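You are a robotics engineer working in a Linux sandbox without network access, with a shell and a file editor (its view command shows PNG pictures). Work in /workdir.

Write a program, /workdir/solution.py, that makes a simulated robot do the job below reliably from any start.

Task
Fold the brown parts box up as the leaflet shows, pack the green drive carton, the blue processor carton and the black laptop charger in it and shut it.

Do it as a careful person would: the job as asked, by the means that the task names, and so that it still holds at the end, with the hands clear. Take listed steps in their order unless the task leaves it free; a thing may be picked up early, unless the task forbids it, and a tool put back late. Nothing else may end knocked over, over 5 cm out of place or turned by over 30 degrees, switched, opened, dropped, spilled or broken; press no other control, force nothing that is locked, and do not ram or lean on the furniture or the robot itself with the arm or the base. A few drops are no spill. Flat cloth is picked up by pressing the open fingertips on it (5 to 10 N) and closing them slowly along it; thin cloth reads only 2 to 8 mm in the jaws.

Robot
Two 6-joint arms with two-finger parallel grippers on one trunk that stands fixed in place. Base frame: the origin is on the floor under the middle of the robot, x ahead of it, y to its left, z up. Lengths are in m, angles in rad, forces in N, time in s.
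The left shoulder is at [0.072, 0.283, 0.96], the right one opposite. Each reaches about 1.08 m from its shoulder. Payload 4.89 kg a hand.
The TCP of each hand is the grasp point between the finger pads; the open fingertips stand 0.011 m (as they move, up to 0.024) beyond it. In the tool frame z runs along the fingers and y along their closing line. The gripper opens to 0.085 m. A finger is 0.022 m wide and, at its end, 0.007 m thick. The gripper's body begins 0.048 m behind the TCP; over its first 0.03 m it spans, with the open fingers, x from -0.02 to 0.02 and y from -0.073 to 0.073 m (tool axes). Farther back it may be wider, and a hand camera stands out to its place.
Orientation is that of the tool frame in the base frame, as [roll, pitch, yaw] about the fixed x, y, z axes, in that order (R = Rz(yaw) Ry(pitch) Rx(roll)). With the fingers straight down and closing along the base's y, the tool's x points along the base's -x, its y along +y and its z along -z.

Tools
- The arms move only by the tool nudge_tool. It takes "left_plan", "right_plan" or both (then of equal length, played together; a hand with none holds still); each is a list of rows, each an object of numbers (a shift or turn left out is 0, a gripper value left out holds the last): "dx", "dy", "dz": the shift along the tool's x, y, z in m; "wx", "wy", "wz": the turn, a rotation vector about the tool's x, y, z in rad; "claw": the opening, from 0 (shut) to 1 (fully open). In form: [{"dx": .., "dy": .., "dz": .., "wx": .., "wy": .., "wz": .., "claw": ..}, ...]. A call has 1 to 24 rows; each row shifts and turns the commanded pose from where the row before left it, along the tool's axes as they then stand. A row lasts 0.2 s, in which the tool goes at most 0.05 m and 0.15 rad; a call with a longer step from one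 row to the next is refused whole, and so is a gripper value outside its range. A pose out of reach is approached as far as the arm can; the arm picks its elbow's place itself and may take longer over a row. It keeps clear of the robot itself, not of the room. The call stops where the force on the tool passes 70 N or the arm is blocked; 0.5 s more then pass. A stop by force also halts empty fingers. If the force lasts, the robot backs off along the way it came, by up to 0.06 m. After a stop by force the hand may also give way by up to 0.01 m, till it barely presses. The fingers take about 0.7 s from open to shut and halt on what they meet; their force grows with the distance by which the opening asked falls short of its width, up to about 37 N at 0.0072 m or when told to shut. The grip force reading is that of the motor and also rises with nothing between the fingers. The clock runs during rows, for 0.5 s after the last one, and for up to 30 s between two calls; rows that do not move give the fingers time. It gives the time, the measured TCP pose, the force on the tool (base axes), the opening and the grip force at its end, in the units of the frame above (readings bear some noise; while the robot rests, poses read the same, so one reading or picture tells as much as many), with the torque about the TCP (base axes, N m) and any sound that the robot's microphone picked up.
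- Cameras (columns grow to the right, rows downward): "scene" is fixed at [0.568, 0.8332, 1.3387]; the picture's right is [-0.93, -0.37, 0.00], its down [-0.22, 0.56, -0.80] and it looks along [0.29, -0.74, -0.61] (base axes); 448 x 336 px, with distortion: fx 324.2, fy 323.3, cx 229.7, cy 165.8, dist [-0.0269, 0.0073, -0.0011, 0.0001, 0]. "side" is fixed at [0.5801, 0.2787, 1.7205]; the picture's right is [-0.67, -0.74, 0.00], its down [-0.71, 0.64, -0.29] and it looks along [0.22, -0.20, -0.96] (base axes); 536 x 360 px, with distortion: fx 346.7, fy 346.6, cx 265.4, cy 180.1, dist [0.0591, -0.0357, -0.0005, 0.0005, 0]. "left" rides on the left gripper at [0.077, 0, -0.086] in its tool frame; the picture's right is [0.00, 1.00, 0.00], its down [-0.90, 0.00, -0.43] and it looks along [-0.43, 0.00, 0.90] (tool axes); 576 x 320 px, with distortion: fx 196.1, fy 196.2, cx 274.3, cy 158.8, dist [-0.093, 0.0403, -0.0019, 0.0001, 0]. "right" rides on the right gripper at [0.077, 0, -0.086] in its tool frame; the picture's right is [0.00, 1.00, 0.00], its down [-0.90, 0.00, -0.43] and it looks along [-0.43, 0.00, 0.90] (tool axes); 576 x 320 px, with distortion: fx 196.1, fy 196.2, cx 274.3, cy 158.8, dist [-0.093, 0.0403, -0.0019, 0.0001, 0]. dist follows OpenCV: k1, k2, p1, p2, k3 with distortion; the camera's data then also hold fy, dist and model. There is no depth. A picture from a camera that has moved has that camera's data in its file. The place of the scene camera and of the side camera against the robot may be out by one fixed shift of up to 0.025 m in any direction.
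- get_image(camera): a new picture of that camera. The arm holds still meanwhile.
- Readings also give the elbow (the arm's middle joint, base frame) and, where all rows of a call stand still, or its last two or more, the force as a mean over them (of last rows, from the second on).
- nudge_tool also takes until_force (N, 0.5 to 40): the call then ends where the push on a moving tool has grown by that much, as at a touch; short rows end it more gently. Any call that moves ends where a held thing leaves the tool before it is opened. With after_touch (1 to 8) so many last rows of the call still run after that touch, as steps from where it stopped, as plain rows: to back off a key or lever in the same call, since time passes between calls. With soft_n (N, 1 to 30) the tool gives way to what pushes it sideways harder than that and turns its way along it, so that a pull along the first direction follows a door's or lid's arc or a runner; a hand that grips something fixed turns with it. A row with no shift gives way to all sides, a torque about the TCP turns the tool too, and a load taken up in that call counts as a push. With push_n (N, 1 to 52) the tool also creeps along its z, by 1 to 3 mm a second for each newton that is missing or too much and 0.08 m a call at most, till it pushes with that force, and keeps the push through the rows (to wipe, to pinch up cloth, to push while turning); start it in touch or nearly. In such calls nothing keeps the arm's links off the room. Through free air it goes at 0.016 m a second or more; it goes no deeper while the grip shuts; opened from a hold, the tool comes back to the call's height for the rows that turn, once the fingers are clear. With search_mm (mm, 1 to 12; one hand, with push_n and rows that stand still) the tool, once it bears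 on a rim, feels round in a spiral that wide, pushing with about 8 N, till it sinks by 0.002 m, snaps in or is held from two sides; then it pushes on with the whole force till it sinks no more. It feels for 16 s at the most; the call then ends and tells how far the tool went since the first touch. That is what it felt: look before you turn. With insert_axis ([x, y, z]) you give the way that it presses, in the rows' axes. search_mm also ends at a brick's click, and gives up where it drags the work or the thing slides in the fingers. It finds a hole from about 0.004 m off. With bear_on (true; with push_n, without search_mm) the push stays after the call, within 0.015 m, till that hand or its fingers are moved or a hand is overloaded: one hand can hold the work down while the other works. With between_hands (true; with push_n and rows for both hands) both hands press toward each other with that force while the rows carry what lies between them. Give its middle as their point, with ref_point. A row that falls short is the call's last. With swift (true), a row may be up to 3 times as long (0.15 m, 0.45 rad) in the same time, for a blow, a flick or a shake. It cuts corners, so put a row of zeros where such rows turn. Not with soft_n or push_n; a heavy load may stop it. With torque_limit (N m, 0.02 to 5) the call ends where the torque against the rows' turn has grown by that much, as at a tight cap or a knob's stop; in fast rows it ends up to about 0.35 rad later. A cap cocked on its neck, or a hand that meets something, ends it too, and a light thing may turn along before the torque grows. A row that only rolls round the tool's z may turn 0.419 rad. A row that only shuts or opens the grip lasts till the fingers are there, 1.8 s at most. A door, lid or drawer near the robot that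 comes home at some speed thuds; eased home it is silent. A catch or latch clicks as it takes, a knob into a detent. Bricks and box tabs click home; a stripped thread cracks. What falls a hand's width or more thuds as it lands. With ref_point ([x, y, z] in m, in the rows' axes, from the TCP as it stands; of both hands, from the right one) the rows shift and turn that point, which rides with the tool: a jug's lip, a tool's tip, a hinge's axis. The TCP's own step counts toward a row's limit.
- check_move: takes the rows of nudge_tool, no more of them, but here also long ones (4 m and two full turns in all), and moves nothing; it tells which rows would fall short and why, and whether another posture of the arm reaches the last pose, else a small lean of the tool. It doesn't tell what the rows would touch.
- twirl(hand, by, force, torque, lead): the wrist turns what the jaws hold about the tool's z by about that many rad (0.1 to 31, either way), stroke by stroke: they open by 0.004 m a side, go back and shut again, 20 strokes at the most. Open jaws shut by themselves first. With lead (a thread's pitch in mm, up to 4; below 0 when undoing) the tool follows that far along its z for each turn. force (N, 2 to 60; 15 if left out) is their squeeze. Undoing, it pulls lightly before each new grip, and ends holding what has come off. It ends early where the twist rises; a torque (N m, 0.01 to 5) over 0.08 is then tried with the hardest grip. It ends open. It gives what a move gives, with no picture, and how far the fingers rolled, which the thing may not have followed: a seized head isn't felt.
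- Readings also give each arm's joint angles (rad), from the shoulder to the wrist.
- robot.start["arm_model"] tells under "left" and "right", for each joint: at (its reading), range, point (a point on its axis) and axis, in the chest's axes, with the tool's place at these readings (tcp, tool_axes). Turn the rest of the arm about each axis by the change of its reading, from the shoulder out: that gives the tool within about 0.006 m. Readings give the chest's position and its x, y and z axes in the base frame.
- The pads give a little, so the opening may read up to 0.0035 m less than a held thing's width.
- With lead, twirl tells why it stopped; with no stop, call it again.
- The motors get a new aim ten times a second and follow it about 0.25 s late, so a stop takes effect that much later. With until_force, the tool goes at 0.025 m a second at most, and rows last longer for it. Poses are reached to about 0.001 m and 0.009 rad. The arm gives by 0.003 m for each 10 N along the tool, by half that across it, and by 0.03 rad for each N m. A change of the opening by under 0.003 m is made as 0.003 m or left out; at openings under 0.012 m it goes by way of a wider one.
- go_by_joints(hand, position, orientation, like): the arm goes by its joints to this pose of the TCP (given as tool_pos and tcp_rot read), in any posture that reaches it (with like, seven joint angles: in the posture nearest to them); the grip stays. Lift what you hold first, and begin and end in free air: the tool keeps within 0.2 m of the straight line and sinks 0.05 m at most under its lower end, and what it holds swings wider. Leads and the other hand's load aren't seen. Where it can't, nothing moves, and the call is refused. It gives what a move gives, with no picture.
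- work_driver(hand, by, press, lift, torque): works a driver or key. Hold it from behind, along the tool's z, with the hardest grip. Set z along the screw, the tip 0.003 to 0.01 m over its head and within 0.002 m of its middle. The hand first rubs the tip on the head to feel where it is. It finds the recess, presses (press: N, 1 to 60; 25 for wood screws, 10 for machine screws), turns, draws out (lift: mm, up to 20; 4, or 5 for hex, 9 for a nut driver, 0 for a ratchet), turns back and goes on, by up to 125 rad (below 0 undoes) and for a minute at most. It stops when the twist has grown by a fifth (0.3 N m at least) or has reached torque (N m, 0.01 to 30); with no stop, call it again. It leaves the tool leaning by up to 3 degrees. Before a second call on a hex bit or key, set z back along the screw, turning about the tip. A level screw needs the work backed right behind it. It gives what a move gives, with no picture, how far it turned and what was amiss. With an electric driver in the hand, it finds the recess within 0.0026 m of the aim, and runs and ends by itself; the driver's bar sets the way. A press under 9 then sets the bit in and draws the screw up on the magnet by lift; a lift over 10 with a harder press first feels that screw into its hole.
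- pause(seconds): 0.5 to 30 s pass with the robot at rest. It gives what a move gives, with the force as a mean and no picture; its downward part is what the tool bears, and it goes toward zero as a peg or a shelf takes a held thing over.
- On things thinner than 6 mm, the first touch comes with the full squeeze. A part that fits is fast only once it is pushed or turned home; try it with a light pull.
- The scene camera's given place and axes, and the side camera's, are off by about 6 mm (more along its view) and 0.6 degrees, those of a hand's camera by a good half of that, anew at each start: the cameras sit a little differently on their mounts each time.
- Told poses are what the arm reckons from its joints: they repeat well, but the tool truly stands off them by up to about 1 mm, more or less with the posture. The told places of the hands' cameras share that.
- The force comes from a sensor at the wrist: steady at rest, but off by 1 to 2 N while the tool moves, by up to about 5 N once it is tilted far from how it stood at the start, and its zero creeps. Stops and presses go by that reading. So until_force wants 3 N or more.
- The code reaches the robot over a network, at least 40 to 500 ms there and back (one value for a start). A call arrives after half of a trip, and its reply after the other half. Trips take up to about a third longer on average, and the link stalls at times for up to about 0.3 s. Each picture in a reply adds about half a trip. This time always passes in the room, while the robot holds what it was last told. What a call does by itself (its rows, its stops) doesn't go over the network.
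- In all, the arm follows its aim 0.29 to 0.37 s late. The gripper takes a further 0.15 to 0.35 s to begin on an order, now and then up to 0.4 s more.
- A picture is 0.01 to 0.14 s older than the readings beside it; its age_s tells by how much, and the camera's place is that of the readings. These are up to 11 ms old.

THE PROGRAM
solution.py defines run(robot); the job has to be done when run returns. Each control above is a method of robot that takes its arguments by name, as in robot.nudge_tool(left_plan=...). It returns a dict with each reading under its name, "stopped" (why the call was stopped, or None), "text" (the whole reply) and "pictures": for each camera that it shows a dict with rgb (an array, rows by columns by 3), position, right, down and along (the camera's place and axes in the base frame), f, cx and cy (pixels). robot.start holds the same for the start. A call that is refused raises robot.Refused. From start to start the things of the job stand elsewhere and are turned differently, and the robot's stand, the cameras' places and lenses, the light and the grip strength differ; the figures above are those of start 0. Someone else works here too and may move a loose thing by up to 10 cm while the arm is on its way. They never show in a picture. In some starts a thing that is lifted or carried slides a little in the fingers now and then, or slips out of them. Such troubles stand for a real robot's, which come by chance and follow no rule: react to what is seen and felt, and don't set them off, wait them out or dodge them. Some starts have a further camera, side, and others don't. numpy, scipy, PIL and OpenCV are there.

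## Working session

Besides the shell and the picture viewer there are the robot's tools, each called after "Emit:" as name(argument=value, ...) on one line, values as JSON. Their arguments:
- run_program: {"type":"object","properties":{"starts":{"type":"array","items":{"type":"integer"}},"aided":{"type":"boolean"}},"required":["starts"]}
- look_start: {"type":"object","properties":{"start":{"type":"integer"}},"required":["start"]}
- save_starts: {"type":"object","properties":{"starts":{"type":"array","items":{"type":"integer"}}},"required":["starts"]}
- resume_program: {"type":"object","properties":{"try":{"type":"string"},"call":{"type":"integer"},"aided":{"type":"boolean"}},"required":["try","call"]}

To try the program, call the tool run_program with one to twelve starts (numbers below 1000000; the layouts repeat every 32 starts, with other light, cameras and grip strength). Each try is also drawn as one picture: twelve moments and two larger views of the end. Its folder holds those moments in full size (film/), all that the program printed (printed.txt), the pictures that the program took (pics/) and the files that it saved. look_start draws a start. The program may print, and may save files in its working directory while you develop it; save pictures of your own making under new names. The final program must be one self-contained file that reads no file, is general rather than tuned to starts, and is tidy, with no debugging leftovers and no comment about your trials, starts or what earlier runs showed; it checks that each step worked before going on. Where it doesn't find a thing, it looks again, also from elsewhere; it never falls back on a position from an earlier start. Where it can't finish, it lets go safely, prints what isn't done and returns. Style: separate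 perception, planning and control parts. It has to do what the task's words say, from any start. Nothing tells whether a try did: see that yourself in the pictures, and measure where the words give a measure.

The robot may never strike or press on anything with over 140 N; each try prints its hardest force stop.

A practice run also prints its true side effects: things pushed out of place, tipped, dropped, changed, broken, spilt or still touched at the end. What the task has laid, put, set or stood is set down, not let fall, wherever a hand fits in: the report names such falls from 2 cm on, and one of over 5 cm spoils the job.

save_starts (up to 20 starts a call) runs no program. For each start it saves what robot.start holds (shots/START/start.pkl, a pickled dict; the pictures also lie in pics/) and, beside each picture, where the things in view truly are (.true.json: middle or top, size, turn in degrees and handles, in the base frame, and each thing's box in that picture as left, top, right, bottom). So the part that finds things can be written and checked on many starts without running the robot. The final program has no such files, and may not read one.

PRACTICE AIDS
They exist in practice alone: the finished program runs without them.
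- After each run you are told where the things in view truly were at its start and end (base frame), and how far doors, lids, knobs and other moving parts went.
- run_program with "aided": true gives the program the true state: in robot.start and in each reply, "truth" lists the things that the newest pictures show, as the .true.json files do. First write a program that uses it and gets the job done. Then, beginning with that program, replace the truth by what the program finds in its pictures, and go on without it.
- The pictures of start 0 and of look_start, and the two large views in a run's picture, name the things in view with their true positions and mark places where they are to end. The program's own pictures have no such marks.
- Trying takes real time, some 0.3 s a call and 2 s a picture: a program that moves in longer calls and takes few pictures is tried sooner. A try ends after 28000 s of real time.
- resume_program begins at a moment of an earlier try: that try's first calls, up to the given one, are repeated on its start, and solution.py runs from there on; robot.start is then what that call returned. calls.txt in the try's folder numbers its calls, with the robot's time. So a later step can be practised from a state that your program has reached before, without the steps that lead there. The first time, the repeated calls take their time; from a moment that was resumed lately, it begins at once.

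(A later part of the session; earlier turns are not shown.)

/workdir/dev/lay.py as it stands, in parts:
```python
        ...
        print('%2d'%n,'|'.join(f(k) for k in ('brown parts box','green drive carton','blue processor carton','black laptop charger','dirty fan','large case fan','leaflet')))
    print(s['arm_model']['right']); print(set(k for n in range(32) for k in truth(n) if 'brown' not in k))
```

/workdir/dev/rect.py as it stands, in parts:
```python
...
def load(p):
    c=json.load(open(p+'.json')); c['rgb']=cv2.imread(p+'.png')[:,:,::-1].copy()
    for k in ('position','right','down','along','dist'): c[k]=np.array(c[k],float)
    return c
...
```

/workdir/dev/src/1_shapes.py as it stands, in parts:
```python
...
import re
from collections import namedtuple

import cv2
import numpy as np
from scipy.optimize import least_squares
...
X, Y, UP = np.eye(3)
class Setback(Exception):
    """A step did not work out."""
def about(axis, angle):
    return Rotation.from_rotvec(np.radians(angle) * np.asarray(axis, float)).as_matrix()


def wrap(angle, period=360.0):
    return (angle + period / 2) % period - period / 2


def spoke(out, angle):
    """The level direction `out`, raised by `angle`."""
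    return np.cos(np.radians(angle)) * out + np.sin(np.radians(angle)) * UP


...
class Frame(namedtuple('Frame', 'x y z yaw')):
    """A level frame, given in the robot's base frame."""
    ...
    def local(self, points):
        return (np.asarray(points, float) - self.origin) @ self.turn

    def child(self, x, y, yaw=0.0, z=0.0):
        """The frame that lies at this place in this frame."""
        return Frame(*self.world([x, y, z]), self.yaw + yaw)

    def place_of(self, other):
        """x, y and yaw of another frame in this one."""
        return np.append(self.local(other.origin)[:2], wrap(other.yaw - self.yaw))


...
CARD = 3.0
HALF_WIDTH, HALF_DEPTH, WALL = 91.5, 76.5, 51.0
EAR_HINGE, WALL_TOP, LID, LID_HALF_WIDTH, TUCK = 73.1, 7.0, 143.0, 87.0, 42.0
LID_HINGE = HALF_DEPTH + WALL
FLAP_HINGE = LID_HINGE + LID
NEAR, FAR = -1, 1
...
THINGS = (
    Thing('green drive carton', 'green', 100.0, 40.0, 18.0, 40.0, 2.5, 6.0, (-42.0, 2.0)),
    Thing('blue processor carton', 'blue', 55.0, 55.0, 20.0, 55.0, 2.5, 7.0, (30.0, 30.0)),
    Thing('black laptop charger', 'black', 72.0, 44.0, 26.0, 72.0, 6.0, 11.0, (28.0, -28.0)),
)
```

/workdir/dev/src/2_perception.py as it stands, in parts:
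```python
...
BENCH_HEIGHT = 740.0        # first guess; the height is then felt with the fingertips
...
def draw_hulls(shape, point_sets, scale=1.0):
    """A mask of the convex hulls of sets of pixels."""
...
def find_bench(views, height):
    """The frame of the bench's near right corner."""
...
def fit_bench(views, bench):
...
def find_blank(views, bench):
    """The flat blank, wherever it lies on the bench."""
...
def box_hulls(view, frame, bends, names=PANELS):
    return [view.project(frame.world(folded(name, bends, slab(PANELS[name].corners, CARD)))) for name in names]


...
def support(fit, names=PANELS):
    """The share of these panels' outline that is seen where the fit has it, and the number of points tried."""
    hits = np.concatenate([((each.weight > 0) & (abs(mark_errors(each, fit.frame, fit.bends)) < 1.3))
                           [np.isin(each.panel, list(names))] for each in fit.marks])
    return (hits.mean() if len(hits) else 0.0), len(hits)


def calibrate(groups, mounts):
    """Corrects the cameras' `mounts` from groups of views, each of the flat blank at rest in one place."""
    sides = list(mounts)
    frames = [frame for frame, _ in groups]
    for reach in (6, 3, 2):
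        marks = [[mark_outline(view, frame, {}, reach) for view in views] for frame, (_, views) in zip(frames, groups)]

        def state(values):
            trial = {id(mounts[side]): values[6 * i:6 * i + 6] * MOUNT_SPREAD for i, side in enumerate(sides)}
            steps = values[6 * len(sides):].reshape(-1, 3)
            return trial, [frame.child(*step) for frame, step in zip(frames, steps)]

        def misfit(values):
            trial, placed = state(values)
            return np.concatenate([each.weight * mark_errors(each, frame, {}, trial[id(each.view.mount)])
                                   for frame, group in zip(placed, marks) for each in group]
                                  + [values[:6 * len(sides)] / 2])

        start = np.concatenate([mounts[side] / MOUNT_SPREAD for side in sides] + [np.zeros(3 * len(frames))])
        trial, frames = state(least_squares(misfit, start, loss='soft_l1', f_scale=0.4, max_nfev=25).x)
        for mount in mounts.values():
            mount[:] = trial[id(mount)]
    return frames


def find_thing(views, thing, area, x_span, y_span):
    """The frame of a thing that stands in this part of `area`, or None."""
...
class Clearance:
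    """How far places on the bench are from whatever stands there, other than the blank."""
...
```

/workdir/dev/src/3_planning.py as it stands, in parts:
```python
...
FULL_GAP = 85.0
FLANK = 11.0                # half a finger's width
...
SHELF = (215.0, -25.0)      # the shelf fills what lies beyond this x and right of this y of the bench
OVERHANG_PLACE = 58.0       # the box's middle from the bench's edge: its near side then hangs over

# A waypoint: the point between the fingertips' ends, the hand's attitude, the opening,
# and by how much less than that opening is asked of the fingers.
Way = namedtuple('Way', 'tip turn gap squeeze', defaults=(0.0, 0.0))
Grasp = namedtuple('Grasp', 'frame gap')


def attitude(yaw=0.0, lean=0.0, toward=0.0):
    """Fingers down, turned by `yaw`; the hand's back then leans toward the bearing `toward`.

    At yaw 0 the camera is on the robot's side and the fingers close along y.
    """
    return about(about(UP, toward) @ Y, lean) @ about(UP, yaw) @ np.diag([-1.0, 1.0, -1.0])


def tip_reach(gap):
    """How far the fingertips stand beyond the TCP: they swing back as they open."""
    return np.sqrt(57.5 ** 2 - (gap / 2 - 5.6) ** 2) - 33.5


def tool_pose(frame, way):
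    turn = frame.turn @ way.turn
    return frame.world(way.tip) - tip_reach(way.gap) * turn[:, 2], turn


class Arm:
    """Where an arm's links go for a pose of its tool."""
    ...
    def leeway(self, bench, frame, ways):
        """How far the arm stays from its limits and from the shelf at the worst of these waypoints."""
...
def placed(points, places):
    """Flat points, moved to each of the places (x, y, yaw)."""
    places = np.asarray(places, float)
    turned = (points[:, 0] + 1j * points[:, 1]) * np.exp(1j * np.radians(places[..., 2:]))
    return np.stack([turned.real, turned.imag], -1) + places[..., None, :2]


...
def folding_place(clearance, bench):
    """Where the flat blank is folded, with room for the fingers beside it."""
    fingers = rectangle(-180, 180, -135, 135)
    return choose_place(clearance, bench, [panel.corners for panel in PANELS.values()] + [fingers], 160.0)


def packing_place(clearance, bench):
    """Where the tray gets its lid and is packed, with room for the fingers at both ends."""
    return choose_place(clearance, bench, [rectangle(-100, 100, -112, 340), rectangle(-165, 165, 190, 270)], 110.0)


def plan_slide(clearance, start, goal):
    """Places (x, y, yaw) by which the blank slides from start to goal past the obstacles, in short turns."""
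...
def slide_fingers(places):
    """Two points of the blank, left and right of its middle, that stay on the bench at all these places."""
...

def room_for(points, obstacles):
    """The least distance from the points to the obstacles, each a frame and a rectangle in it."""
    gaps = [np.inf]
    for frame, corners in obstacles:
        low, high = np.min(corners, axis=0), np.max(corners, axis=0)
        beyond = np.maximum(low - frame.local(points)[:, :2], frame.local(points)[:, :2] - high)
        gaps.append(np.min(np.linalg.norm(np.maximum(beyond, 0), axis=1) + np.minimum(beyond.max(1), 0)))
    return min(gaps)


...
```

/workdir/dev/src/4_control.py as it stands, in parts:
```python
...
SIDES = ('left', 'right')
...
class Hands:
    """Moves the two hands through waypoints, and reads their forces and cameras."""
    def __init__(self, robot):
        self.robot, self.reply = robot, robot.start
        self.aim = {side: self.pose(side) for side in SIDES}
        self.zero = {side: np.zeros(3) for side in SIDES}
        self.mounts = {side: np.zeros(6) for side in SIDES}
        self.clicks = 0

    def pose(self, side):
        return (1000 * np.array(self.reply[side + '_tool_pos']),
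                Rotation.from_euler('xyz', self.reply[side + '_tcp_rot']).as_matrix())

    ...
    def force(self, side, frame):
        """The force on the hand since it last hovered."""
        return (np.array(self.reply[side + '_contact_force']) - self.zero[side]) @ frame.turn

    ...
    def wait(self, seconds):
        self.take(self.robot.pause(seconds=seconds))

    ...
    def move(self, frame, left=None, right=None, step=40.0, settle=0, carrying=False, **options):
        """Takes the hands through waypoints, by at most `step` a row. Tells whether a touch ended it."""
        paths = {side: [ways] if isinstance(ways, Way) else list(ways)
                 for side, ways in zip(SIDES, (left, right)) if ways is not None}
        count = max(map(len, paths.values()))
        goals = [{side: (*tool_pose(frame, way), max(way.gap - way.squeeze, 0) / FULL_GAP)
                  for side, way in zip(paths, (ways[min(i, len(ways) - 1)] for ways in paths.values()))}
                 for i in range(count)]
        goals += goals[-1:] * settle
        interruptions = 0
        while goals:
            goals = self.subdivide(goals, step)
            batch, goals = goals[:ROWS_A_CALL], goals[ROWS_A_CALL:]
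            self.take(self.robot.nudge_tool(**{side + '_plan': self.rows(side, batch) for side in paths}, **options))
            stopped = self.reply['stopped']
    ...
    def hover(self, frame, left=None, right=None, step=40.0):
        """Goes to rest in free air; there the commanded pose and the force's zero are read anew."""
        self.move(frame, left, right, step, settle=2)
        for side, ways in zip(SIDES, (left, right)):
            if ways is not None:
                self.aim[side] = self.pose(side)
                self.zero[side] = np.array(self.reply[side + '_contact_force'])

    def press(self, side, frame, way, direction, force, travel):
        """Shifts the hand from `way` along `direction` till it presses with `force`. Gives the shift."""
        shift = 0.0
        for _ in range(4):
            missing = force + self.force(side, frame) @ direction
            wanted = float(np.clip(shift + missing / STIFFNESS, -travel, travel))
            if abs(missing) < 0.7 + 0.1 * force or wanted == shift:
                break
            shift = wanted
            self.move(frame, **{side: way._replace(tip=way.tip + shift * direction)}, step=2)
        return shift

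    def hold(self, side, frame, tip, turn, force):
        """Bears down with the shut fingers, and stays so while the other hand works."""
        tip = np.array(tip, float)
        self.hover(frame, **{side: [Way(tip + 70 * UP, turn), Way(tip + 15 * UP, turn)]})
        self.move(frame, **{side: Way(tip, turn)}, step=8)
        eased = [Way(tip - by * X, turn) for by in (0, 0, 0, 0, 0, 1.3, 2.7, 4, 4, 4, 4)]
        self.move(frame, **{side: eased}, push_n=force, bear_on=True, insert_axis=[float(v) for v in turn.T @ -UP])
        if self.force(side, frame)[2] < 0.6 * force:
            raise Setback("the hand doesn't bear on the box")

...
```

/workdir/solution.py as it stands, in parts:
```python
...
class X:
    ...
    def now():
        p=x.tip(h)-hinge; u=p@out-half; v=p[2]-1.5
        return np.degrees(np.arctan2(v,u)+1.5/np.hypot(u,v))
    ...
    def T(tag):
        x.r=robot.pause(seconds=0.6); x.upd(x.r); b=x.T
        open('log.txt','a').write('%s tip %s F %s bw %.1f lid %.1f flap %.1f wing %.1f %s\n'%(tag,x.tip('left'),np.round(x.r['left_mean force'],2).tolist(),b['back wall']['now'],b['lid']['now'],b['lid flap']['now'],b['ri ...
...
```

```bash
cd /workdir && python3 - <<'E'
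import re
p='dev/src/3_planning.py'; s=open(p).read()
s=s.replace("""# A waypoint: the point between the fingertips' ends, the hand's attitude, the opening,
# and by how much less than that opening is asked of the fingers.
Way = namedtuple('Way', 'tip turn gap squeeze', defaults=(0.0, 0.0))
Grasp = namedtuple('Grasp', 'frame gap')
""","""Grasp = namedtuple('Grasp', 'frame gap')


class Way(namedtuple('Way', 'tip turn gap asked', defaults=(0.0, None))):
    \"\"\"A waypoint: the point between the fingertips' ends at the opening `gap`, and the hand's attitude.

    `asked` is the opening asked of the fingers, where that is another.
    \"\"\"

    def moved(self, by):
        return self._replace(tip=np.add(self.tip, by))

    def at_height(self, z):
        return self._replace(tip=np.append(self.tip[:2], z))

    def asking(self, opening):
        return self._replace(asked=opening)
""")
s+='''

class Crease(namedtuple('Crease', 'name hinge out length turn over radius rest')):
    """Waypoints for a fingertip that bends a flat panel up and over its hinge.

    Card springs back, so the panel is pressed to the angle `over`, at `radius`, to `rest` at about a right angle.
    """

    def beside(self, z):
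        return Way(self.hinge + self.out * (self.length + FLANK + 6) + z * UP, self.turn)

    def at_edge(self, angle, bite, z):
        return Way(self.hinge + FLANK * self.out + (self.length - bite) * spoke(self.out, angle) + z * UP, self.turn)

    def on_face(self, angle):
        return Way(self.hinge + FLANK * self.out + self.radius * spoke(self.out, angle)
                   + CARD / 2 * (UP + spoke(self.out, angle - 90)), self.turn)

    def bend_at(self, tip):
        run, rise = (tip - self.hinge) @ self.out - FLANK, tip[2] - CARD / 2
        return np.degrees(np.arctan2(rise, run) + CARD / 2 / np.hypot(run, rise))


def side_crease(name, side):
    return Crease(name, side * HALF_WIDTH * X + 35 * Y, side * X, WALL, attitude(), 148, 40, 89)


def wing_crease(name, side):
    return Crease(name, side * LID_HALF_WIDTH * X + 230 * Y, side * X, TUCK, attitude(), 146, 33, 86)


def flap_crease():
    return Crease('flap', FLAP_HINGE * Y, Y, TUCK, attitude(-90), 168, 33, 102)


def ear_ways(side, end, turn):
    """The open fingers sweep an ear round till they straddle it and its side wall. Gives the way in and out."""
    gap, low = 42.0, 18.0

    def way(inward, outward, z=low):
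        return Way(np.array([side * (HALF_WIDTH - inward), end * (EAR_HINGE + outward), z]), turn, gap)

    def sin_cos(angle):
        return np.sin(np.radians(angle)), np.cos(np.radians(angle))

    sweep = [way(44 * sin - 1.5 * cos - 12 - gap / 2, 44 * cos + 1.5 * sin + FLANK)
             for sin, cos in map(sin_cos, (-25, 0, 15, 30, 45, 60, 75, 90))]
    for radius, (sin, cos) in zip((33, 35, 38), map(sin_cos, (105, 120, 135))):
        sweep.append(way(radius * sin + 1 - gap / 2, radius * cos + 1.5 + FLANK))
    return [way(-62, 48, 80), way(-62, 48)] + sweep + [way(2.5, -22)], sweep[:5:-1] + [way(8, 30, 80)]


LEVEL = about(Y, -90) @ attitude(-90)


def front_grip(front, top, gap, x=-74.0):
    """The level hand, round the overhanging end of the inner wall, with the front wall and its top so bent."""
    inner = front + top + (4 if top else 0)
    point = (-HALF_DEPTH * Y + CARD / 2 * UP + WALL * spoke(-Y, front) + WALL_TOP * spoke(-Y, front + top)
             + 32 * spoke(-Y, inner))
    return Way(point + x * X, about(X, -inner) @ LEVEL, gap)


def roll_ways():
    """A fingertip stands the front wall up and rolls its upper half inward. Gives the way in and out."""
    top = -77 * Y + 52.5 * UP
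    arc = [top + 38 * spoke(-Y, angle) + 1.5 * spoke(-Y, angle - 90) for angle in np.arange(105, 186, 8)]
    ahead = [(0, -165, 110), (0, -160, 72), (0, -135, 76), (0, -115, 84), (0, -95, 89), (0, -75, 90)]
    inward = ahead + arc + [(0, -38, 44), (0, -39, 40), (0, -40, 36)]
    outward = [(0, -38, 54), (0, -50, 75), (0, -80, 95), (0, -90, 120)]
    return [[Way(np.array(point) - 8 * Y, attitude()) for point in path] for path in (inward, outward)]


def pliers_way(slope):
    """One finger outside the front wall, the other on the inner wall, which slopes down by this angle."""
    inner = -69.5 * Y + 52.5 * UP + 33 * spoke(Y, -slope) + 1.5 * spoke(Y, 90 - slope)
    lean = np.interp(slope, [-23, 0, 25, 50, 70, 90], [38, 28, 18, 9, 3, 0])
    gap = (inner[1] + 78) / np.cos(np.radians(lean))
    return Way(inner - gap / 2 * spoke(Y, lean), attitude(0, lean, -90), gap)


def front_pinch(lean=0.0, z=20.0):
    """The fingers shut on the doubled front wall."""
    return Way(np.array([0, -72, z]), attitude(0, lean, -90), 10.0, 0.0)


def back_hook(angle, inward=12.0):
    """A slanting fingertip under the overhanging end of the back wall, which is raised by `angle`."""
    slant = 45.0
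    point = HALF_DEPTH * Y + CARD / 2 * UP + 34 * spoke(Y, angle) - (HALF_WIDTH - inward) * X
    drop = np.interp(angle, [0, 45, 90], [inward + 9, inward + 9, 0]) * UP
    behind = np.interp(angle, [0, 45, 90], [0, 6, 10]) * Y
    return Way(point - drop + behind, attitude(0, slant, 180))


def lid_push(back, lid, radius, lean, depth=0.0):
    """A finger whose flank, `depth` above its tip, touches the lid's outside at `radius` from its hinge."""
    point = (HALF_DEPTH * Y + CARD / 2 * UP + WALL * spoke(Y, back) + radius * spoke(Y, back + lid)
             - CARD / 2 * spoke(Y, back + lid + 90))
    return Way(point + FLANK * spoke(Y, -lean) - depth * spoke(Y, 90 - lean), attitude(-90, lean, 90))


def lid_lift(angle, bite):
    """A fingertip that lifts the flat lid by the friction on its end."""
    return Way(LID_HINGE * Y + (LID + CARD / 2 - bite) * spoke(Y, angle) + FLANK * Y - CARD / 2 * UP, attitude(-90))


# Arguments of lid_push.
RAISING_SWEEP = ((0, 15, 141, 5, 18), (3, 20, 141, 12, 18), (10, 22, 141, 20, 18), (20, 22, 142, 28, 18),
                 (30, 22, 142, 30, 16), (42, 22, 142, 30, 12), (52, 24, 135, 30), (58, 24, 110, 30), (62, 24, 80, 30),
                 (68, 22, 50, 30), (76, 20, 25, 28), (84, 20, 15, 24), (92, 20, 12, 20))
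SHUTTING_SWEEP = ((45, 13, 142, 30, 14), (55, 20, 142, 30, 10), (65, 22, 130, 30), (75, 26, 105, 28), (85, 34, 90, 25),
                  (90, 45, 90, 20), (90, 55, 100, 18), (90, 62, 106, 16), (90, 69, 112, 15), (90, 75, 118, 15),
                  (90, 81, 122, 15), (90, 86, 124, 15), (90, 90, 125, 15))
'''
open(p,'w').write(s)

p='dev/src/4_control.py'; s=open(p).read()
s=s.replace("""        goals = [{side: (*tool_pose(frame, way), max(way.gap - way.squeeze, 0) / FULL_GAP)
""","""        goals = [{side: (*tool_pose(frame, way), min((way.gap if way.asked is None else way.asked) / FULL_GAP, 1))
""")
s=s.replace("""        self.clicks = 0

""","""        self.bearing = {}
        self.clicks = 0

""",1)
s=s.replace("""        count = max(map(len, paths.values()))
""","""        self.bearing = {side: spot for side, spot in self.bearing.items() if side not in paths}
        count = max(map(len, paths.values()))
""")
s=s.replace("""            self.move(frame, **{side: way._replace(tip=way.tip + shift * direction)}, step=2)""","""            self.move(frame, **{side: way.moved(shift * direction)}, step=2)""")
s=s[:s.index("    def hold(self")]+'''    def hold(self, side, frame, spot, turn, force):
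        """Bears down on a spot with the shut fingers, and stays so while the other hand works."""
        if self.bearing.get(side) == spot and self.force(side, frame)[2] > 0.6 * force:
            return
        way = Way(np.array(spot, float), turn)
        self.rise(side, frame, way.tip[2] + 90)
        self.hover(frame, **{side: [way.moved(100 * UP), way.moved(15 * UP)]})
        self.move(frame, **{side: way}, step=8)
        eased = [way.moved(-by * X) for by in (0, 0, 0, 0, 0, 1.3, 2.7, 4, 4, 4, 4)]
        self.move(frame, **{side: eased}, push_n=force, bear_on=True, insert_axis=[float(v) for v in turn.T @ -UP])
        if self.force(side, frame)[2] < 0.6 * force:
            raise Setback("the hand doesn't bear on the box")
        self.bearing[side] = spot

    def rise(self, side, frame, height):
        """Goes straight up to this height, if the hand is lower."""
        way = self.way(side, frame)
        if way.tip[2] < height - 12:
            self.aim[side] = self.pose(side)
            self.hover(frame, **{side: way.at_height(height + 16 * (side in self.bearing))})
'''
open(p,'w').write(s)
E
cat > dev/src/5_job.py <<'E'


# ======================================================================================
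# The job
# ======================================================================================

TRIES = 3
SAFE_HEIGHT = 125.0
LOOKOUTS = {'left': Way([0, 200, 220], attitude(-90), FULL_GAP), 'right': Way([0, -110, 200], attitude(90), FULL_GAP)}


class Job:
    def __init__(self, robot):
        self.hands = Hands(robot)
        chest = np.array(robot.start['chest position'])
        self.arms = {side: Arm(robot.start['arm_model'][side], chest) for side in SIDES}
        self.bench = self.box = self.clearance = self.packing_place = None
        self.flat_views, self.bends, self.packed = [], {}, {}

    def steps(self):
        return [
            ('find the flat box', self.survey),
            ("slide it to the bench's edge", self.slide_blank),
            ('fold up the near side wall', partial(self.fold_side, 'near side', NEAR)),
            ('fold up the far side wall', partial(self.fold_side, 'far side', FAR)),
            ('fold in the far back ear', partial(self.fold_ear, 'far back ear', FAR, 1)),
            ('fold in the near back ear', partial(self.fold_ear, 'near back ear', NEAR, 1)),
            ('fold in the far front ear', partial(self.fold_ear, 'far front ear', FAR, -1)),
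            ('fold in the near front ear', partial(self.fold_ear, 'near front ear', NEAR, -1)),
            ('raise the front wall', self.raise_front),
            ('roll the front wall over the ears', self.roll_front),
            ("lock the front wall's tabs", self.lock_front),
            ('draw the tray toward the things', self.shift_tray),
            ('raise the back wall', self.raise_back),
            ("fold the lid's near wing", partial(self.fold_lid_edge, wing_crease('near wing', NEAR), 160)),
            ("fold the lid's far wing", partial(self.fold_lid_edge, wing_crease('far wing', FAR), 160)),
            ("fold the lid's flap", partial(self.fold_lid_edge, flap_crease(), 185)),
            ('stand the lid up', self.raise_lid),
            *[(f'pack the {thing.name}', partial(self.pack, thing)) for thing in THINGS],
            ('shut the lid', self.shut),
        ]

    def attempt(self, step):
        for tries_left in reversed(range(TRIES)):
            try:
                return step()
            except Setback as setback:
                if not tries_left:
                    raise
                print(f'Trying again, as {setback}.')
                self.let_go()

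    def let_go(self):
        """Eases the grips and lifts the hands clear."""
        frame = self.box or Frame(0.0, 0.0, BENCH_HEIGHT, 0.0)
        for side in SIDES:
            with suppress(Setback):
                self.hands.release(side, frame)
                self.hands.rise(side, frame, SAFE_HEIGHT)

    # ---- Looking ----

    def look_from(self, frame, **ways):
        self.hands.hover(frame, **ways)
        return [self.hands.look(side) for side in ways]

    def survey(self):
        level = Frame(0.0, 0.0, BENCH_HEIGHT, 0.0)
        wide = []
        for x, y, z in ((640, 90, 290), (560, 30, 340), (660, 170, 360)):
            wide = self.look_from(level, left=Way([x, y + 240, z], attitude(), FULL_GAP),
                                  right=Way([x, y - 240, z], attitude(), FULL_GAP))
            with suppress(Setback):
                self.bench = find_bench(wide, BENCH_HEIGHT)
                self.flat_views = [(find_blank(wide, self.bench).frame, wide)]
                break
        else:
            raise Setback("the bench and the flat box aren't in view")
        close = self.look_from(self.bench, left=Way([170, 560, 240], attitude(-90), FULL_GAP),
                               right=Way([130, 100, 240], attitude(90), FULL_GAP))
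        self.flat_views.append((find_blank(close, self.bench).frame, close))
        self.box = calibrate(self.flat_views, self.hands.mounts)[-1]
        self.bench = fit_bench(wide + close, self.bench)
        things = {thing: find_thing(wide + close, thing, self.bench, (0, 460), (0, 420)) for thing in THINGS}
        self.clearance = Clearance(wide + close, self.bench, self.box,
                                   {thing: frame for thing, frame in things.items() if frame})
        self.packing_place = packing_place(self.clearance, self.bench)

    def refind_blank(self, views):
        """Tells by how far the flat blank is off where it was thought to be."""
        fit = fit_box(views, self.box, {})
        if support(fit)[0] < 0.6:
            fit = find_blank(views, self.bench)
        error, self.box = self.box.place_of(fit.frame), fit.frame
        return np.linalg.norm(error)

    def inspect(self, *sides):
        """Looks at the box, and finds its place and its bends anew."""
        for side in sides:
            self.hands.rise(side, self.box, SAFE_HEIGHT)
        views = self.look_from(self.box, **{side: LOOKOUTS[side] for side in sides})
        fit = fit_box(views, self.box, self.bends, list(self.bends))
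        self.box, self.bends = fit.frame, fit.bends
        return views

    def confirm(self, side, **bends):
        """Checks in a picture that these hinges are bent about so."""
        bends = {name.replace('_', ' '): bend for name, bend in bends.items()}
        self.bends.update(bends)
        views = self.inspect(side)
        for name in bends:
            if not looks_bent(views, self.box, self.bends, name):
                raise Setback(f"the {name} hasn't stayed folded")

    # ---- Sliding the blank ----

    def slide_blank(self):
        goal = folding_place(self.clearance, self.bench)
        for _ in range(14):
            start = self.bench.place_of(self.box)
            if np.all(abs(wrap(start - goal, np.array([np.inf, np.inf, 360]).clip(max=1e6))) < (5, 12, 2.5)):
                break
            stops = plan_slide(self.clearance, start, goal)
            self.drag(stops[:max(2, np.argmax(np.append(abs(stops[:, 2] - start[2]) > 42, True)))])
        else:
            raise Setback("the blank doesn't follow the fingers")
        views = self.inspect(*SIDES)
        self.box = calibrate(self.flat_views + [(self.box, views)], self.hands.mounts)[-1]

    def drag(self, stops):
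        """Presses two fingertips on the blank and takes it through the stops."""
        hands, bench = self.hands, self.bench
        paths = plan_drag(self.arms, bench, stops)

        def at(index, z, gap=0.0):
            return {side: path[index].at_height(z)._replace(gap=gap) for side, path in paths.items()}

        if self.refind_blank(self.look_from(bench, **at(0, 110, FULL_GAP))) > 12:
            return
        hands.hover(bench, **at(0, 60))
        hands.hover(bench, **at(0, 40))
        if not hands.move(bench, **at(0, -15), step=5, until_force=4):
            raise Setback("the fingers don't find the blank")
        hands.move(bench, **at(0, -2), step=3)
        if min(hands.force(side, bench)[2] for side in SIDES) < 5:
            raise Setback("the fingers don't bear on the blank")
        felt = hands.way('left', bench).tip[2] - CARD
        hands.move(bench, **{side: [way.at_height(felt - 2) for way in path] for side, path in paths.items()}, step=6)
        hands.move(bench, **at(-1, 30), step=10)
        self.box = bench.child(*stops[-1], z=felt)
        self.bench = bench.child(0, 0, z=felt)
        self.refind_blank(self.look_from(bench, **at(-1, 150, FULL_GAP)))

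    # ---- Folding ----

    def bend(self, crease):
        """The left fingertip bends a flat panel over, while the right hand holds the box down."""
        hands, box, out = self.hands, self.box, crease.out

        def resists(force, direction=out):
            if hands.force('left', box) @ direction < force:
                raise Setback(f'the {crease.name} slipped off the fingertip')

        overhangs = out[0] < 0
        hands.rise('left', box, 100)
        hands.hover(box, left=[crease.beside(100), crease.beside(-10 if overhangs else 5)])
        low = -11 if overhangs else -2.5
        first = crease.at_edge(0, 4, low)
        hands.move(box, left=[crease.beside(low + 1.5), crease.at_edge(0, 0, low + 1), first], step=3)
        crease = crease._replace(hinge=crease.hinge - (hands.press('left', box, first, -out, 12.5, 9) - 1.5) * out)
        resists(8)
        start = 0
        if not overhangs:
            # On the bench there is no getting under the edge: friction lifts it until it keeps a set.
            hands.move(box, left=[crease.at_edge(angle, 5.5, low * max(1 - angle / 20, 0))
                                  for angle in np.linspace(0, 38, 7)[1:]])
            resists(4)
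            start, low = 12, 1 - crease.length * np.sin(np.radians(12))
            hands.move(box, left=[crease.beside(25).moved(3 * out), crease.beside(1.5)])
            hands.move(box, left=crease.at_edge(start, 5, low - 1), step=4)
        hands.move(box, left=[crease.at_edge(angle, 5, low) for angle in np.linspace(start, 65, 12)])
        resists(1.5)
        aim = crease.over + 3
        hands.move(box, left=[crease.on_face(angle) for angle in np.linspace(80, aim, 10)], step=6)
        for _ in range(3):
            missing = crease.over - crease.bend_at(hands.way('left', box).tip)
            if missing < 1:
                break
            aim += 1.6 * missing
            hands.move(box, left=crease.on_face(aim), step=3)
        hands.wait(15)
        clear = crease.on_face(85).moved(22 * out)
        hands.move(box, left=[crease.on_face(angle) for angle in (125, 105, 85)] + [clear, clear.moved(45 * UP)], step=12)
        self.confirm('left', **{crease.name: crease.rest})

    def hold_floor(self, side):
        if side == 'right':
            self.hands.hold('right', self.box, (0, -50, 7), attitude(0, 30, -90), 35)
        else:
            self.hands.hold('left', self.box, (-10, 35, 7), attitude(0, 30, 90), 35)

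    def fold_side(self, name, side):
        self.hold_floor('right')
        self.bend(side_crease(name, side))

    def fold_ear(self, name, side, end):
        """Sweeps the ear round and pinches it against its side wall, from where it springs back square."""
        hands = self.hands
        if end > 0:
            hand, turn, pinch = 'left', attitude(-90), 12
            self.hold_floor('right')
        else:
            hand, turn, pinch = 'right', attitude(90, 10, -110), 15
            if 'right' in hands.bearing:
                self.inspect('right')
            self.hold_floor('left')
        inward, outward = ear_ways(side, end, turn)
        hands.hover(self.box, **{hand: [inward[0].at_height(SAFE_HEIGHT), inward[0]]})
        hands.move(self.box, **{hand: inward}, step=12, settle=1)
        hands.move(self.box, **{hand: inward[-1].asking(pinch)}, settle=4)
        hands.move(self.box, **{hand: [inward[-1]] * 3 + outward}, step=12)
        self.confirm(hand, **{name: 88})

    def raise_front(self):
        """The level right hand takes the front wall's overhanging end and swings it up."""
        hands, box = self.hands, self.box
        self.hold_floor('left')
        tipping = [Way([-70, -166, 130], attitude(), 25), Way([-90, -166, 130], about(Y, -45) @ attitude(-45), 25),
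                   Way([-125, -166, 70], LEVEL, 25)]
        hands.hover(box, right=tipping + [front_grip(0, 0, 25, -120)])
        hands.move(box, right=front_grip(0, 0, 25), step=10)
        hands.move(box, right=front_grip(0, 0, 5), settle=4)
        hands.move(box, right=[front_grip(front, 4, 5) for front in np.linspace(0, 90, 14)[1:]]
                   + [front_grip(90, top, 5) for top in np.linspace(4, 40, 6)[1:]])
        hands.wait(5)
        hands.move(box, right=[front_grip(90 - 40 * share, 40 - 22 * share, 5) for share in np.linspace(0, 1, 8)[1:]])
        hands.move(box, right=[front_grip(50, 18, 24)] * 6 + [front_grip(50, 18, 24, -135)], step=15)
        hands.hover(box, right=[Way([-135, -150, 150], about(Y, -60) @ attitude()), Way([0, -175, 150], attitude())])
        self.confirm('right', front=51, top=13)

    def roll_front(self):
        hands, box = self.hands, self.box
        self.hold_floor('left')
        inward, outward = roll_ways()
        hands.hover(box, right=[inward[0].at_height(160), inward[0]])
        hands.move(box, right=inward, step=9)
        if hands.force('right', box)[2] < 3:
            raise Setback("the front wall doesn't bear against the fingertip")
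        hands.wait(5)
        hands.move(box, right=outward, step=12)
        self.confirm('right', front=52, top=57, inner=10)

    def lock_front(self):
        """The fingers close on both layers of the front wall like pliers, and rock till the tabs click in."""
        hands, box = self.hands, self.box
        self.hold_floor('left')
        wide, clicks = pliers_way(-23), hands.clicks
        hands.hover(box, right=[wide.moved([0, -70, 100]), wide.moved([0, -70, 55])])
        hands.move(box, right=[wide.moved([0, -65, 0]), wide.moved([0, -35, 3])], step=10)
        hands.move(box, right=[wide.moved([0, -15, 2]), wide], step=6, settle=2)
        for slopes in ((-23, 0), (0, 25), (25, 50), (50, 70)):
            hands.move(box, right=[pliers_way(slope) for slope in np.linspace(*slopes, 5)[1:]], settle=1)
        hands.move(box, right=front_pinch(-12).moved(2 * Y).asking(28), settle=2)
        hands.move(box, right=front_pinch(-12), settle=4)
        for stroke in range(16):
            hands.move(box, right=front_pinch((-6, 0, 6, 0)[stroke % 4], 20 - stroke / 4), settle=3)
            if hands.clicks >= clicks + 2:
                break
        hands.move(box, right=front_pinch(), settle=1)
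        hands.move(box, right=front_pinch().asking(30), settle=3)
        hands.move(box, right=front_pinch(z=120).asking(30), step=15)
        if hands.clicks < clicks + 2:
            raise Setback("the tabs haven't clicked in")
        self.bends.update(top=80, inner=99)
        self.confirm('right', front=90)

    def pinch_front(self):
        way = front_pinch(z=22).moved(-Y)
        self.hands.hover(self.box, right=way.at_height(110).asking(35))
        self.hands.move(self.box, right=way.asking(35), step=15)
        self.hands.move(self.box, right=way, settle=3)
        if not 6 < self.hands.gap('right') < 14:
            raise Setback("the front wall isn't between the fingers")
        return way

    def unpinch_front(self, way):
        self.hands.move(self.box, right=way.asking(30), settle=3)
        self.hands.move(self.box, right=way.at_height(110).asking(30), step=20)

    def shift_tray(self):
        self.inspect('left')
        goal = self.bench.child(*self.packing_place)
        if np.any(abs(goal.place_of(self.box)) > (6, 20, 4)):
            way = self.pinch_front()
            self.hands.move(goal, right=way, step=6, settle=2)
            self.box = goal
            self.unpinch_front(way)
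            self.inspect(*SIDES)
        if np.any(abs(goal.place_of(self.box)) > (8, 25, 6)):
            raise Setback("the tray didn't follow the fingers")

    def raise_back(self):
        hands, box = self.hands, self.box
        way = self.pinch_front()
        outside = back_hook(0).moved([-35, 0, -4])
        hands.hover(box, left=[outside.at_height(130), outside])
        hands.move(box, left=back_hook(0).moved(-4 * UP), step=8)
        hands.move(box, left=[back_hook(angle) for angle in np.linspace(0, 30, 6)])
        hands.move(box, left=[back_hook(angle) for angle in np.linspace(30, 60, 6)[1:]])
        hands.move(box, left=[back_hook(angle) for angle in np.linspace(60, 90, 6)[1:]])
        hands.wait(3)
        hands.move(box, left=[back_hook(angle) for angle in np.linspace(90, 20, 8)[1:]])
        hands.move(box, left=back_hook(20).moved(-70 * X), step=15)
        self.unpinch_front(way)
        self.confirm('left', back=40)

    def fold_lid_edge(self, crease, hold_y):
        self.hands.hold('right', self.box, (0, hold_y, 7), attitude(0, 30, -90), 35)
        self.bends.update(back=0)
        self.bend(crease)

    def raise_lid(self):
        hands, box = self.hands, self.box
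        hands.hold('right', box, (0, -5, 8), attitude(90, 22, -90), 35)
        first = lid_lift(0, 3)
        hands.hover(box, left=[first.moved([0, 12, 100]), first.moved([0, 10, 5])])
        hands.move(box, left=[first.moved([0, 10, -1]), first], step=3)
        shift = hands.press('left', box, first, -Y, 11, 8)
        hands.move(box, left=[lid_lift(angle, 3 + shift) for angle in np.linspace(0, 32, 7)[1:]])
        if hands.force('left', box)[1] < 4:
            raise Setback('the lid slipped off the fingertip')
        hands.move(box, left=[first.moved(by) for by in ([0, 5, 70], [0, 12, 50], [0, 12, 6])])
        hands.move(box, left=lid_push(0, 9, 142, 0, 18), step=4)
        hands.move(box, left=[lid_push(*stop) for stop in RAISING_SWEEP], step=12)
        hands.wait(10)
        hands.move(box, left=[lid_push(70, 15, 20, 30), lid_push(55, 15, 40, 40), Way([0, 200, 70], attitude(-90, 40, 90)),
                              Way([0, 270, 130], attitude(-90, 10, 90)), Way([0, 280, 220], attitude(-90))], step=15)
        self.confirm('left', back=45, lid=13)

    # ---- Packing ----

    def pack(self, thing):
        pass

    # ---- Shutting ----

    def shut(self):
        hands, box = self.hands, self.box
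        hands.hold('right', box, (0, -83, 54), attitude(90, 30, -90), 20)
        sweep = [lid_push(*stop) for stop in SHUTTING_SWEEP]
        hands.hover(box, left=[Way([0, 290, 200], attitude(-90, 30, 90)), sweep[0].moved(30 * Y)])
        if hands.move(box, left=sweep, step=8, until_force=9):
            raise Setback("the lid's edges catch on the walls")
        hands.press('left', box, sweep[-1], -UP, 8, 12)
        hands.wait(30)
        hands.rise('left', box, SAFE_HEIGHT)
        self.confirm('right', back=88, lid=90)


def run(robot):
    job = Job(robot)
    steps = job.steps()
    for number, (_, step) in enumerate(steps):
        try:
            job.attempt(step)
        except (Setback, robot.Refused) as setback:
            job.let_go()
            print(f'Stopped, as {setback}. Not done: ' + '; '.join(title for title, _ in steps[number:]) + '.')
            return
    print('The box is folded, packed and shut.')
E
python3 - <<'E'
p='/workdir/dev/src/1_shapes.py'; s=open(p).read()
s=s.replace("from collections import namedtuple\n","from collections import namedtuple\nfrom contextlib import suppress\nfrom functools import partial\n")
open(p,'w').write(s)
p='/workdir/dev/src/5_job.py'; s=open(p).read()
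s=s.replace("""            if np.all(abs(wrap(start - goal, np.array([np.inf, np.inf, 360]).clip(max=1e6))) < (5, 12, 2.5)):""","""            if np.all(abs(self.bench.child(*goal).place_of(self.box)) < (5, 12, 2.5)):""")
open(p,'w').write(s)
p='/workdir/dev/src/3_planning.py'; s=open(p).read()
s=s.replace('''def room_for(points''','''def plan_drag(arms, bench, stops):
    """Waypoints in the bench's frame for the two fingertips that take the blank through the stops."""
    places = np.vstack([np.linspace(start, end, 5)[:-1] for start, end in zip(stops, stops[1:])] + [stops[-1]])
    paths = {}
    for side, point in slide_fingers(places).items():
        track = placed(point[None], places)[:, 0]
        last_leg = track[-1] - track[-2]
        track = np.vstack([track, track[-1] + DRAG_LAG * last_leg / max(np.linalg.norm(last_leg), 0.5)])
        turns = [attitude(0, 15, 90)] if side == 'left' else [
            attitude(0, lean, toward) for lean, toward in ((15, -90), (0, 0), (15, -150), (30, -150), (40, -170))]
        options = [[Way(np.append(spot, 0), turn) for spot in track] for turn in turns]
        paths[side] = max(options, key=lambda path: min(arms[side].leeway(bench, bench, path), 20))
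    return paths


def room_for(points''')
s=s.replace("Grasp = namedtuple","DRAG_LAG = 7.0              # by how far a dragging fingertip trails its aim\n\nGrasp = namedtuple",1).replace("hangs over\n\nDRAG_LAG","hangs over\nDRAG_LAG")
open(p,'w').write(s)
p='/workdir/dev/src/2_perception.py'; s=open(p).read()
s=s.replace('''def calibrate(groups''','''def bend_scores(views, frame, bends, name, angles):
    """For each angle of this hinge: by how many pixels the box's shape then covers more card than bench."""
    evidence = [(np.float32(view.colours['card']) - view.colours['bench']) * view.free for view in views]
    return np.array([sum(np.sum(draw_hulls(view.shape, box_hulls(view, frame, {**bends, name: angle})) * signs)
                         for view, signs in zip(views, evidence)) for angle in angles])


def looks_bent(views, frame, bends, name):
    """Whether the hinge's bend explains the views about as well as any other would."""
    scores = bend_scores(views, frame, bends, name, [bends[name], *range(0, 181, 15)])
    return scores[0] > scores.max() - 150


def calibrate(groups''')
open(p,'w').write(s)
p='/workdir/dev/src/4_control.py'; s=open(p).read()
s+='''
    def release(self, side, frame):
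        """Opens fingers that grip something by a little."""
        if self.gap(side) > 2 and self.reply[side + '_finger_force'] > 3:
            self.aim[side] = self.pose(side)
            self.move(frame, **{side: self.way(side, frame).asking(self.gap(side) + 12)}, settle=3)
'''
open(p,'w').write(s)
E
cat > dev/spy.py <<'E'


# ======== DEV ONLY ========
import sys, json, time, traceback
ABBR={'left side':'Ls','right side':'Rs','left front ear':'Lfe','right front ear':'Rfe','left back ear':'Lbe','right back ear':'Rbe','front wall':'fw','wall top':'wt','inner wall':'iw','back wall':'bw','lid':'lid','lid flap':'flap','left lid wing':'Lw','right lid wing':'Rw'}
def LOG(*a):
    with open('log.txt','a') as o: print(*a,file=o)
def V(v,n=1): return '['+' '.join('%.*f'%(n,a) for a in v)+']'
class Spy:
    def __init__(s,robot,n0=0):
        s.robot=robot; s.start=robot.start; s.Refused=robot.Refused; s.n=n0; s.T={}; s.last={}; s.job=None; s.see(robot.start); s.clock=0
    def see(s,r):
        s.now={t['name'].replace('brown parts box ',''):t for t in r.get('truth',[])}; s.T.update(s.now)
    def where(s):
        f=sys._getframe(2)
        while f and not (f.f_locals.get('self') is s.job and s.job is not None): f=f.f_back
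        return '%s:%d'%(f.f_code.co_name,f.f_lineno-JOB0) if f else ''
    def ch(s,k,v,tol):
        v=np.array(v,float)
        if k in s.last and np.all(np.abs(v-s.last[k])<tol): return False
        s.last[k]=v; return True
    def __getattr__(s,name):
        def call(**kw):
            r=getattr(s.robot,name)(**kw); s.n+=1; s.see(r); out=[]
            B=s.job.box or Frame(0,0,740.,0)
            if 'left_tool_pos' in r:
                s.clock=r['clock']
                for h in SIDES:
                    g=r[h+'_finger_gap']*1e3; R=Rotation.from_euler('xyz',r[h+'_tcp_rot']).as_matrix()
                    tip=B.local(1000*np.array(r[h+'_tool_pos'])+R[:,2]*tip_reach(min(max(g,0),85))); F=(np.array(r[h+'_contact_force'])-s.job.hands.zero[h])@B.turn
                    if s.ch(h,list(tip)+list(F/2)+[g],1.5 if h+'_plan' in kw else 4): out.append(h[0].upper()+V(tip)+(V(F) if np.linalg.norm(F)>1.2 else '')+('g%.1f'%g if g>.5 else '')+('/%.0fN'%r[h+'_finger_force'] if g>.5 and r[h+'_finger_force']>3 else ''))
            out+=['%s=%.0f'%(v,s.now[k]['now']) for k,v in ABBR.items() if k in s.now and s.ch(k,[s.now[k]['now']],1.5)]
            b=s.now.get('brown parts box')
            if b is not None:
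                v=list(B.local(np.array(b['centre'])*1000))+[wrap(b['yaw']-B.yaw),b['tilt']]
                if s.ch('box',v,1.3): out.append('box'+V(v,0))
            for t in THINGS:
                b=s.now.get(t.name)
                if b is not None and s.ch(t.name,list(np.array(b['centre'])*1000)+[b['yaw'],b['tilt']],3): out.append(t.colour+V(list(B.local(np.array(b['centre'])*1000))+[wrap(b['yaw']-B.yaw),b['tilt']],0))
            extra=[l[:150] for l in r['text'].split('\n') if not l.startswith(('left_','right_','chest','left joints','right joints','clock','taken','hardest press','stops so far','left mean','right mean'))] if name!='get_image' else [kw['camera']+' pic']
            LOG('#%d %s'%(s.n,s.where()),' '.join(out),' '.join(extra).replace('the force on the tool changed by as much as was asked; the commanded pose now l','touch ')[:170])
            return r
        return call
JOB0=Job.__init__.__code__.co_firstlineno
def state_of(job):
    return dict(bench=list(job.bench or []),box=list(job.box or []),bends=dict(job.bends),mounts={k:list(v) for k,v in job.hands.mounts.items()},pp=list(job.packing_place) if job.packing_place is not None else None,packed={t.colour:list(f) for t,f in job.packed.items()},bearing=job.hands.bearing,zero={k:list(v) for k,v in job.hands.zero.items()})
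def restore(job,st):
    job.bench=Frame(*st['bench']); job.box=Frame(*st['box']); job.bends=st['bends']; job.packing_place=np.array(st['pp'])
    for k,v in st['mounts'].items(): job.hands.mounts[k][:]=v
    job.packed={t:Frame(*st['packed'][t.colour]) for t in THINGS if t.colour in st['packed']}
    job.hands.bearing={k:tuple(v) for k,v in st['bearing'].items()}; job.hands.zero={k:np.array(v) for k,v in st['zero'].items()}
_looks=looks_bent; _fit=fit_box; _cal=calibrate; _look=Hands.look
def looks_bent(views,frame,bends,name):
    A=list(range(0,181,15)); sc=bend_scores(views,frame,bends,name,[bends[name]]+A); ok=_looks(views,frame,bends,name)
    LOG('   looks',name,'%.0f'%bends[name],'OK' if ok else 'NO',V(sc[1:]-sc[0],0)); return ok or LENIENT
def fit_box(views,frame,bends,loose=()):
    t=time.process_time(); f=_fit(views,frame,bends,loose); b=SPY.T.get('brown parts box')
    LOG('   fit moved',V(frame.place_of(f.frame)),'true',V(f.frame.place_of(Frame(b['centre'][0]*1e3,b['centre'][1]*1e3,740,b['yaw']))) if b else '','sup %.2f/%d'%support(f),' '.join('%s=%.0f'%(''.join(w[0] for w in k.split()) if ' ' in k else k,v) for k,v in f.bends.items()),'%.1fs'%(time.process_time()-t))
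    FITS.append(dict(n=SPY.n,views=[v.n for v in views],frame=list(frame),bends=dict(bends),mounts=[list(v.mount) for v in views],truth={k:(t.get('now'),t.get('centre'),t.get('yaw')) for k,t in SPY.T.items()}))
    json.dump(FITS,open('fits.json','w'))
    return f
def calibrate(groups,mounts):
    t=time.process_time(); fr=_cal(groups,mounts); b=SPY.T.get('brown parts box')
    LOG('   calib',*[V(list(m[:3])+list(np.degrees(m[3:])),2) for m in mounts.values()],'true',V(fr[-1].place_of(Frame(b['centre'][0]*1e3,b['centre'][1]*1e3,740,b['yaw']))) if b else '','%.1fs'%(time.process_time()-t)); return fr
def look(self,side):
    v=_look(self,side); v.n=SPY.n; LOOKS[SPY.n]=dict(side=side,tcp=list(self.pose(side)[0]),turn=self.pose(side)[1].tolist(),gap=self.gap(side),mount=list(v.mount)); json.dump(LOOKS,open('looks.json','w')); return v
Hands.look=look
FITS=[]; LOOKS={}
_print=print
def print(*a,**k):
    _print(*a,**k)
    if not k: LOG('!!',*a)
def run(robot):
    global SPY
    SPY=spy=Spy(robot,RESUME['n'] if RESUME else 0); job=spy.job=Job(spy); steps=job.steps(); states={}
    if RESUME: restore(job,RESUME)
    for k,(title,step) in enumerate(steps):
        if k<(RESUME['k'] if RESUME else 0): continue
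        states[k]=dict(state_of(job),n=spy.n,k=k); json.dump(states,open('states.json','w'))
        if k>=UNTIL: break
        LOG('== %d %s (t=%.0f) bench %s box %s'%(k,title,spy.clock,V(job.bench or []),V(job.box or [])))
        try: job.attempt(step)
        except (Setback,robot.Refused) as e:
            print('STOPPED at',k,title,':',e); job.let_go(); return
        except Exception:
            LOG(traceback.format_exc()); raise
    LOG('== end t=%.0f'%spy.clock,' '.join('%s=%.0f'%(v,spy.T[k]['now']) for k,v in ABBR.items() if k in spy.T))
E
cat > dev/build.py <<'E'
"""build.py final | build.py UNTIL [RUN K] [lenient] [tries=N]"""
import sys,glob,json
src=''.join(open(f).read() for f in sorted(glob.glob('/workdir/dev/src/*.py')))
a=sys.argv[1:]
if a[0]!='final':
    len_='lenient' in a; tr=[x for x in a if x.startswith('tries=')]; a=[x for x in a if x!='lenient' and x not in tr]; res=None
    if len(a)>1:
        d=glob.glob('/workdir/runs/%s*'%a[1])[0]; res=json.load(open(d+'/states.json'))[a[2]]; print('resume',d.split('/')[-1],'call',res['n'])
    src+=open('/workdir/dev/spy.py').read()+'UNTIL=%s; LENIENT=%s; RESUME=%r\n'%(a[0],len_,res)+('TRIES=%s\n'%tr[0][6:] if tr else '')
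compile(src,'s','exec'); open('/workdir/solution.py','w').write(src)
E
python3 dev/build.py 2 lenient tries=1 && python3 -c "import solution" && python3 -m pyflakes solution.py 2>/dev/null | head
```

```text
(no output)
```

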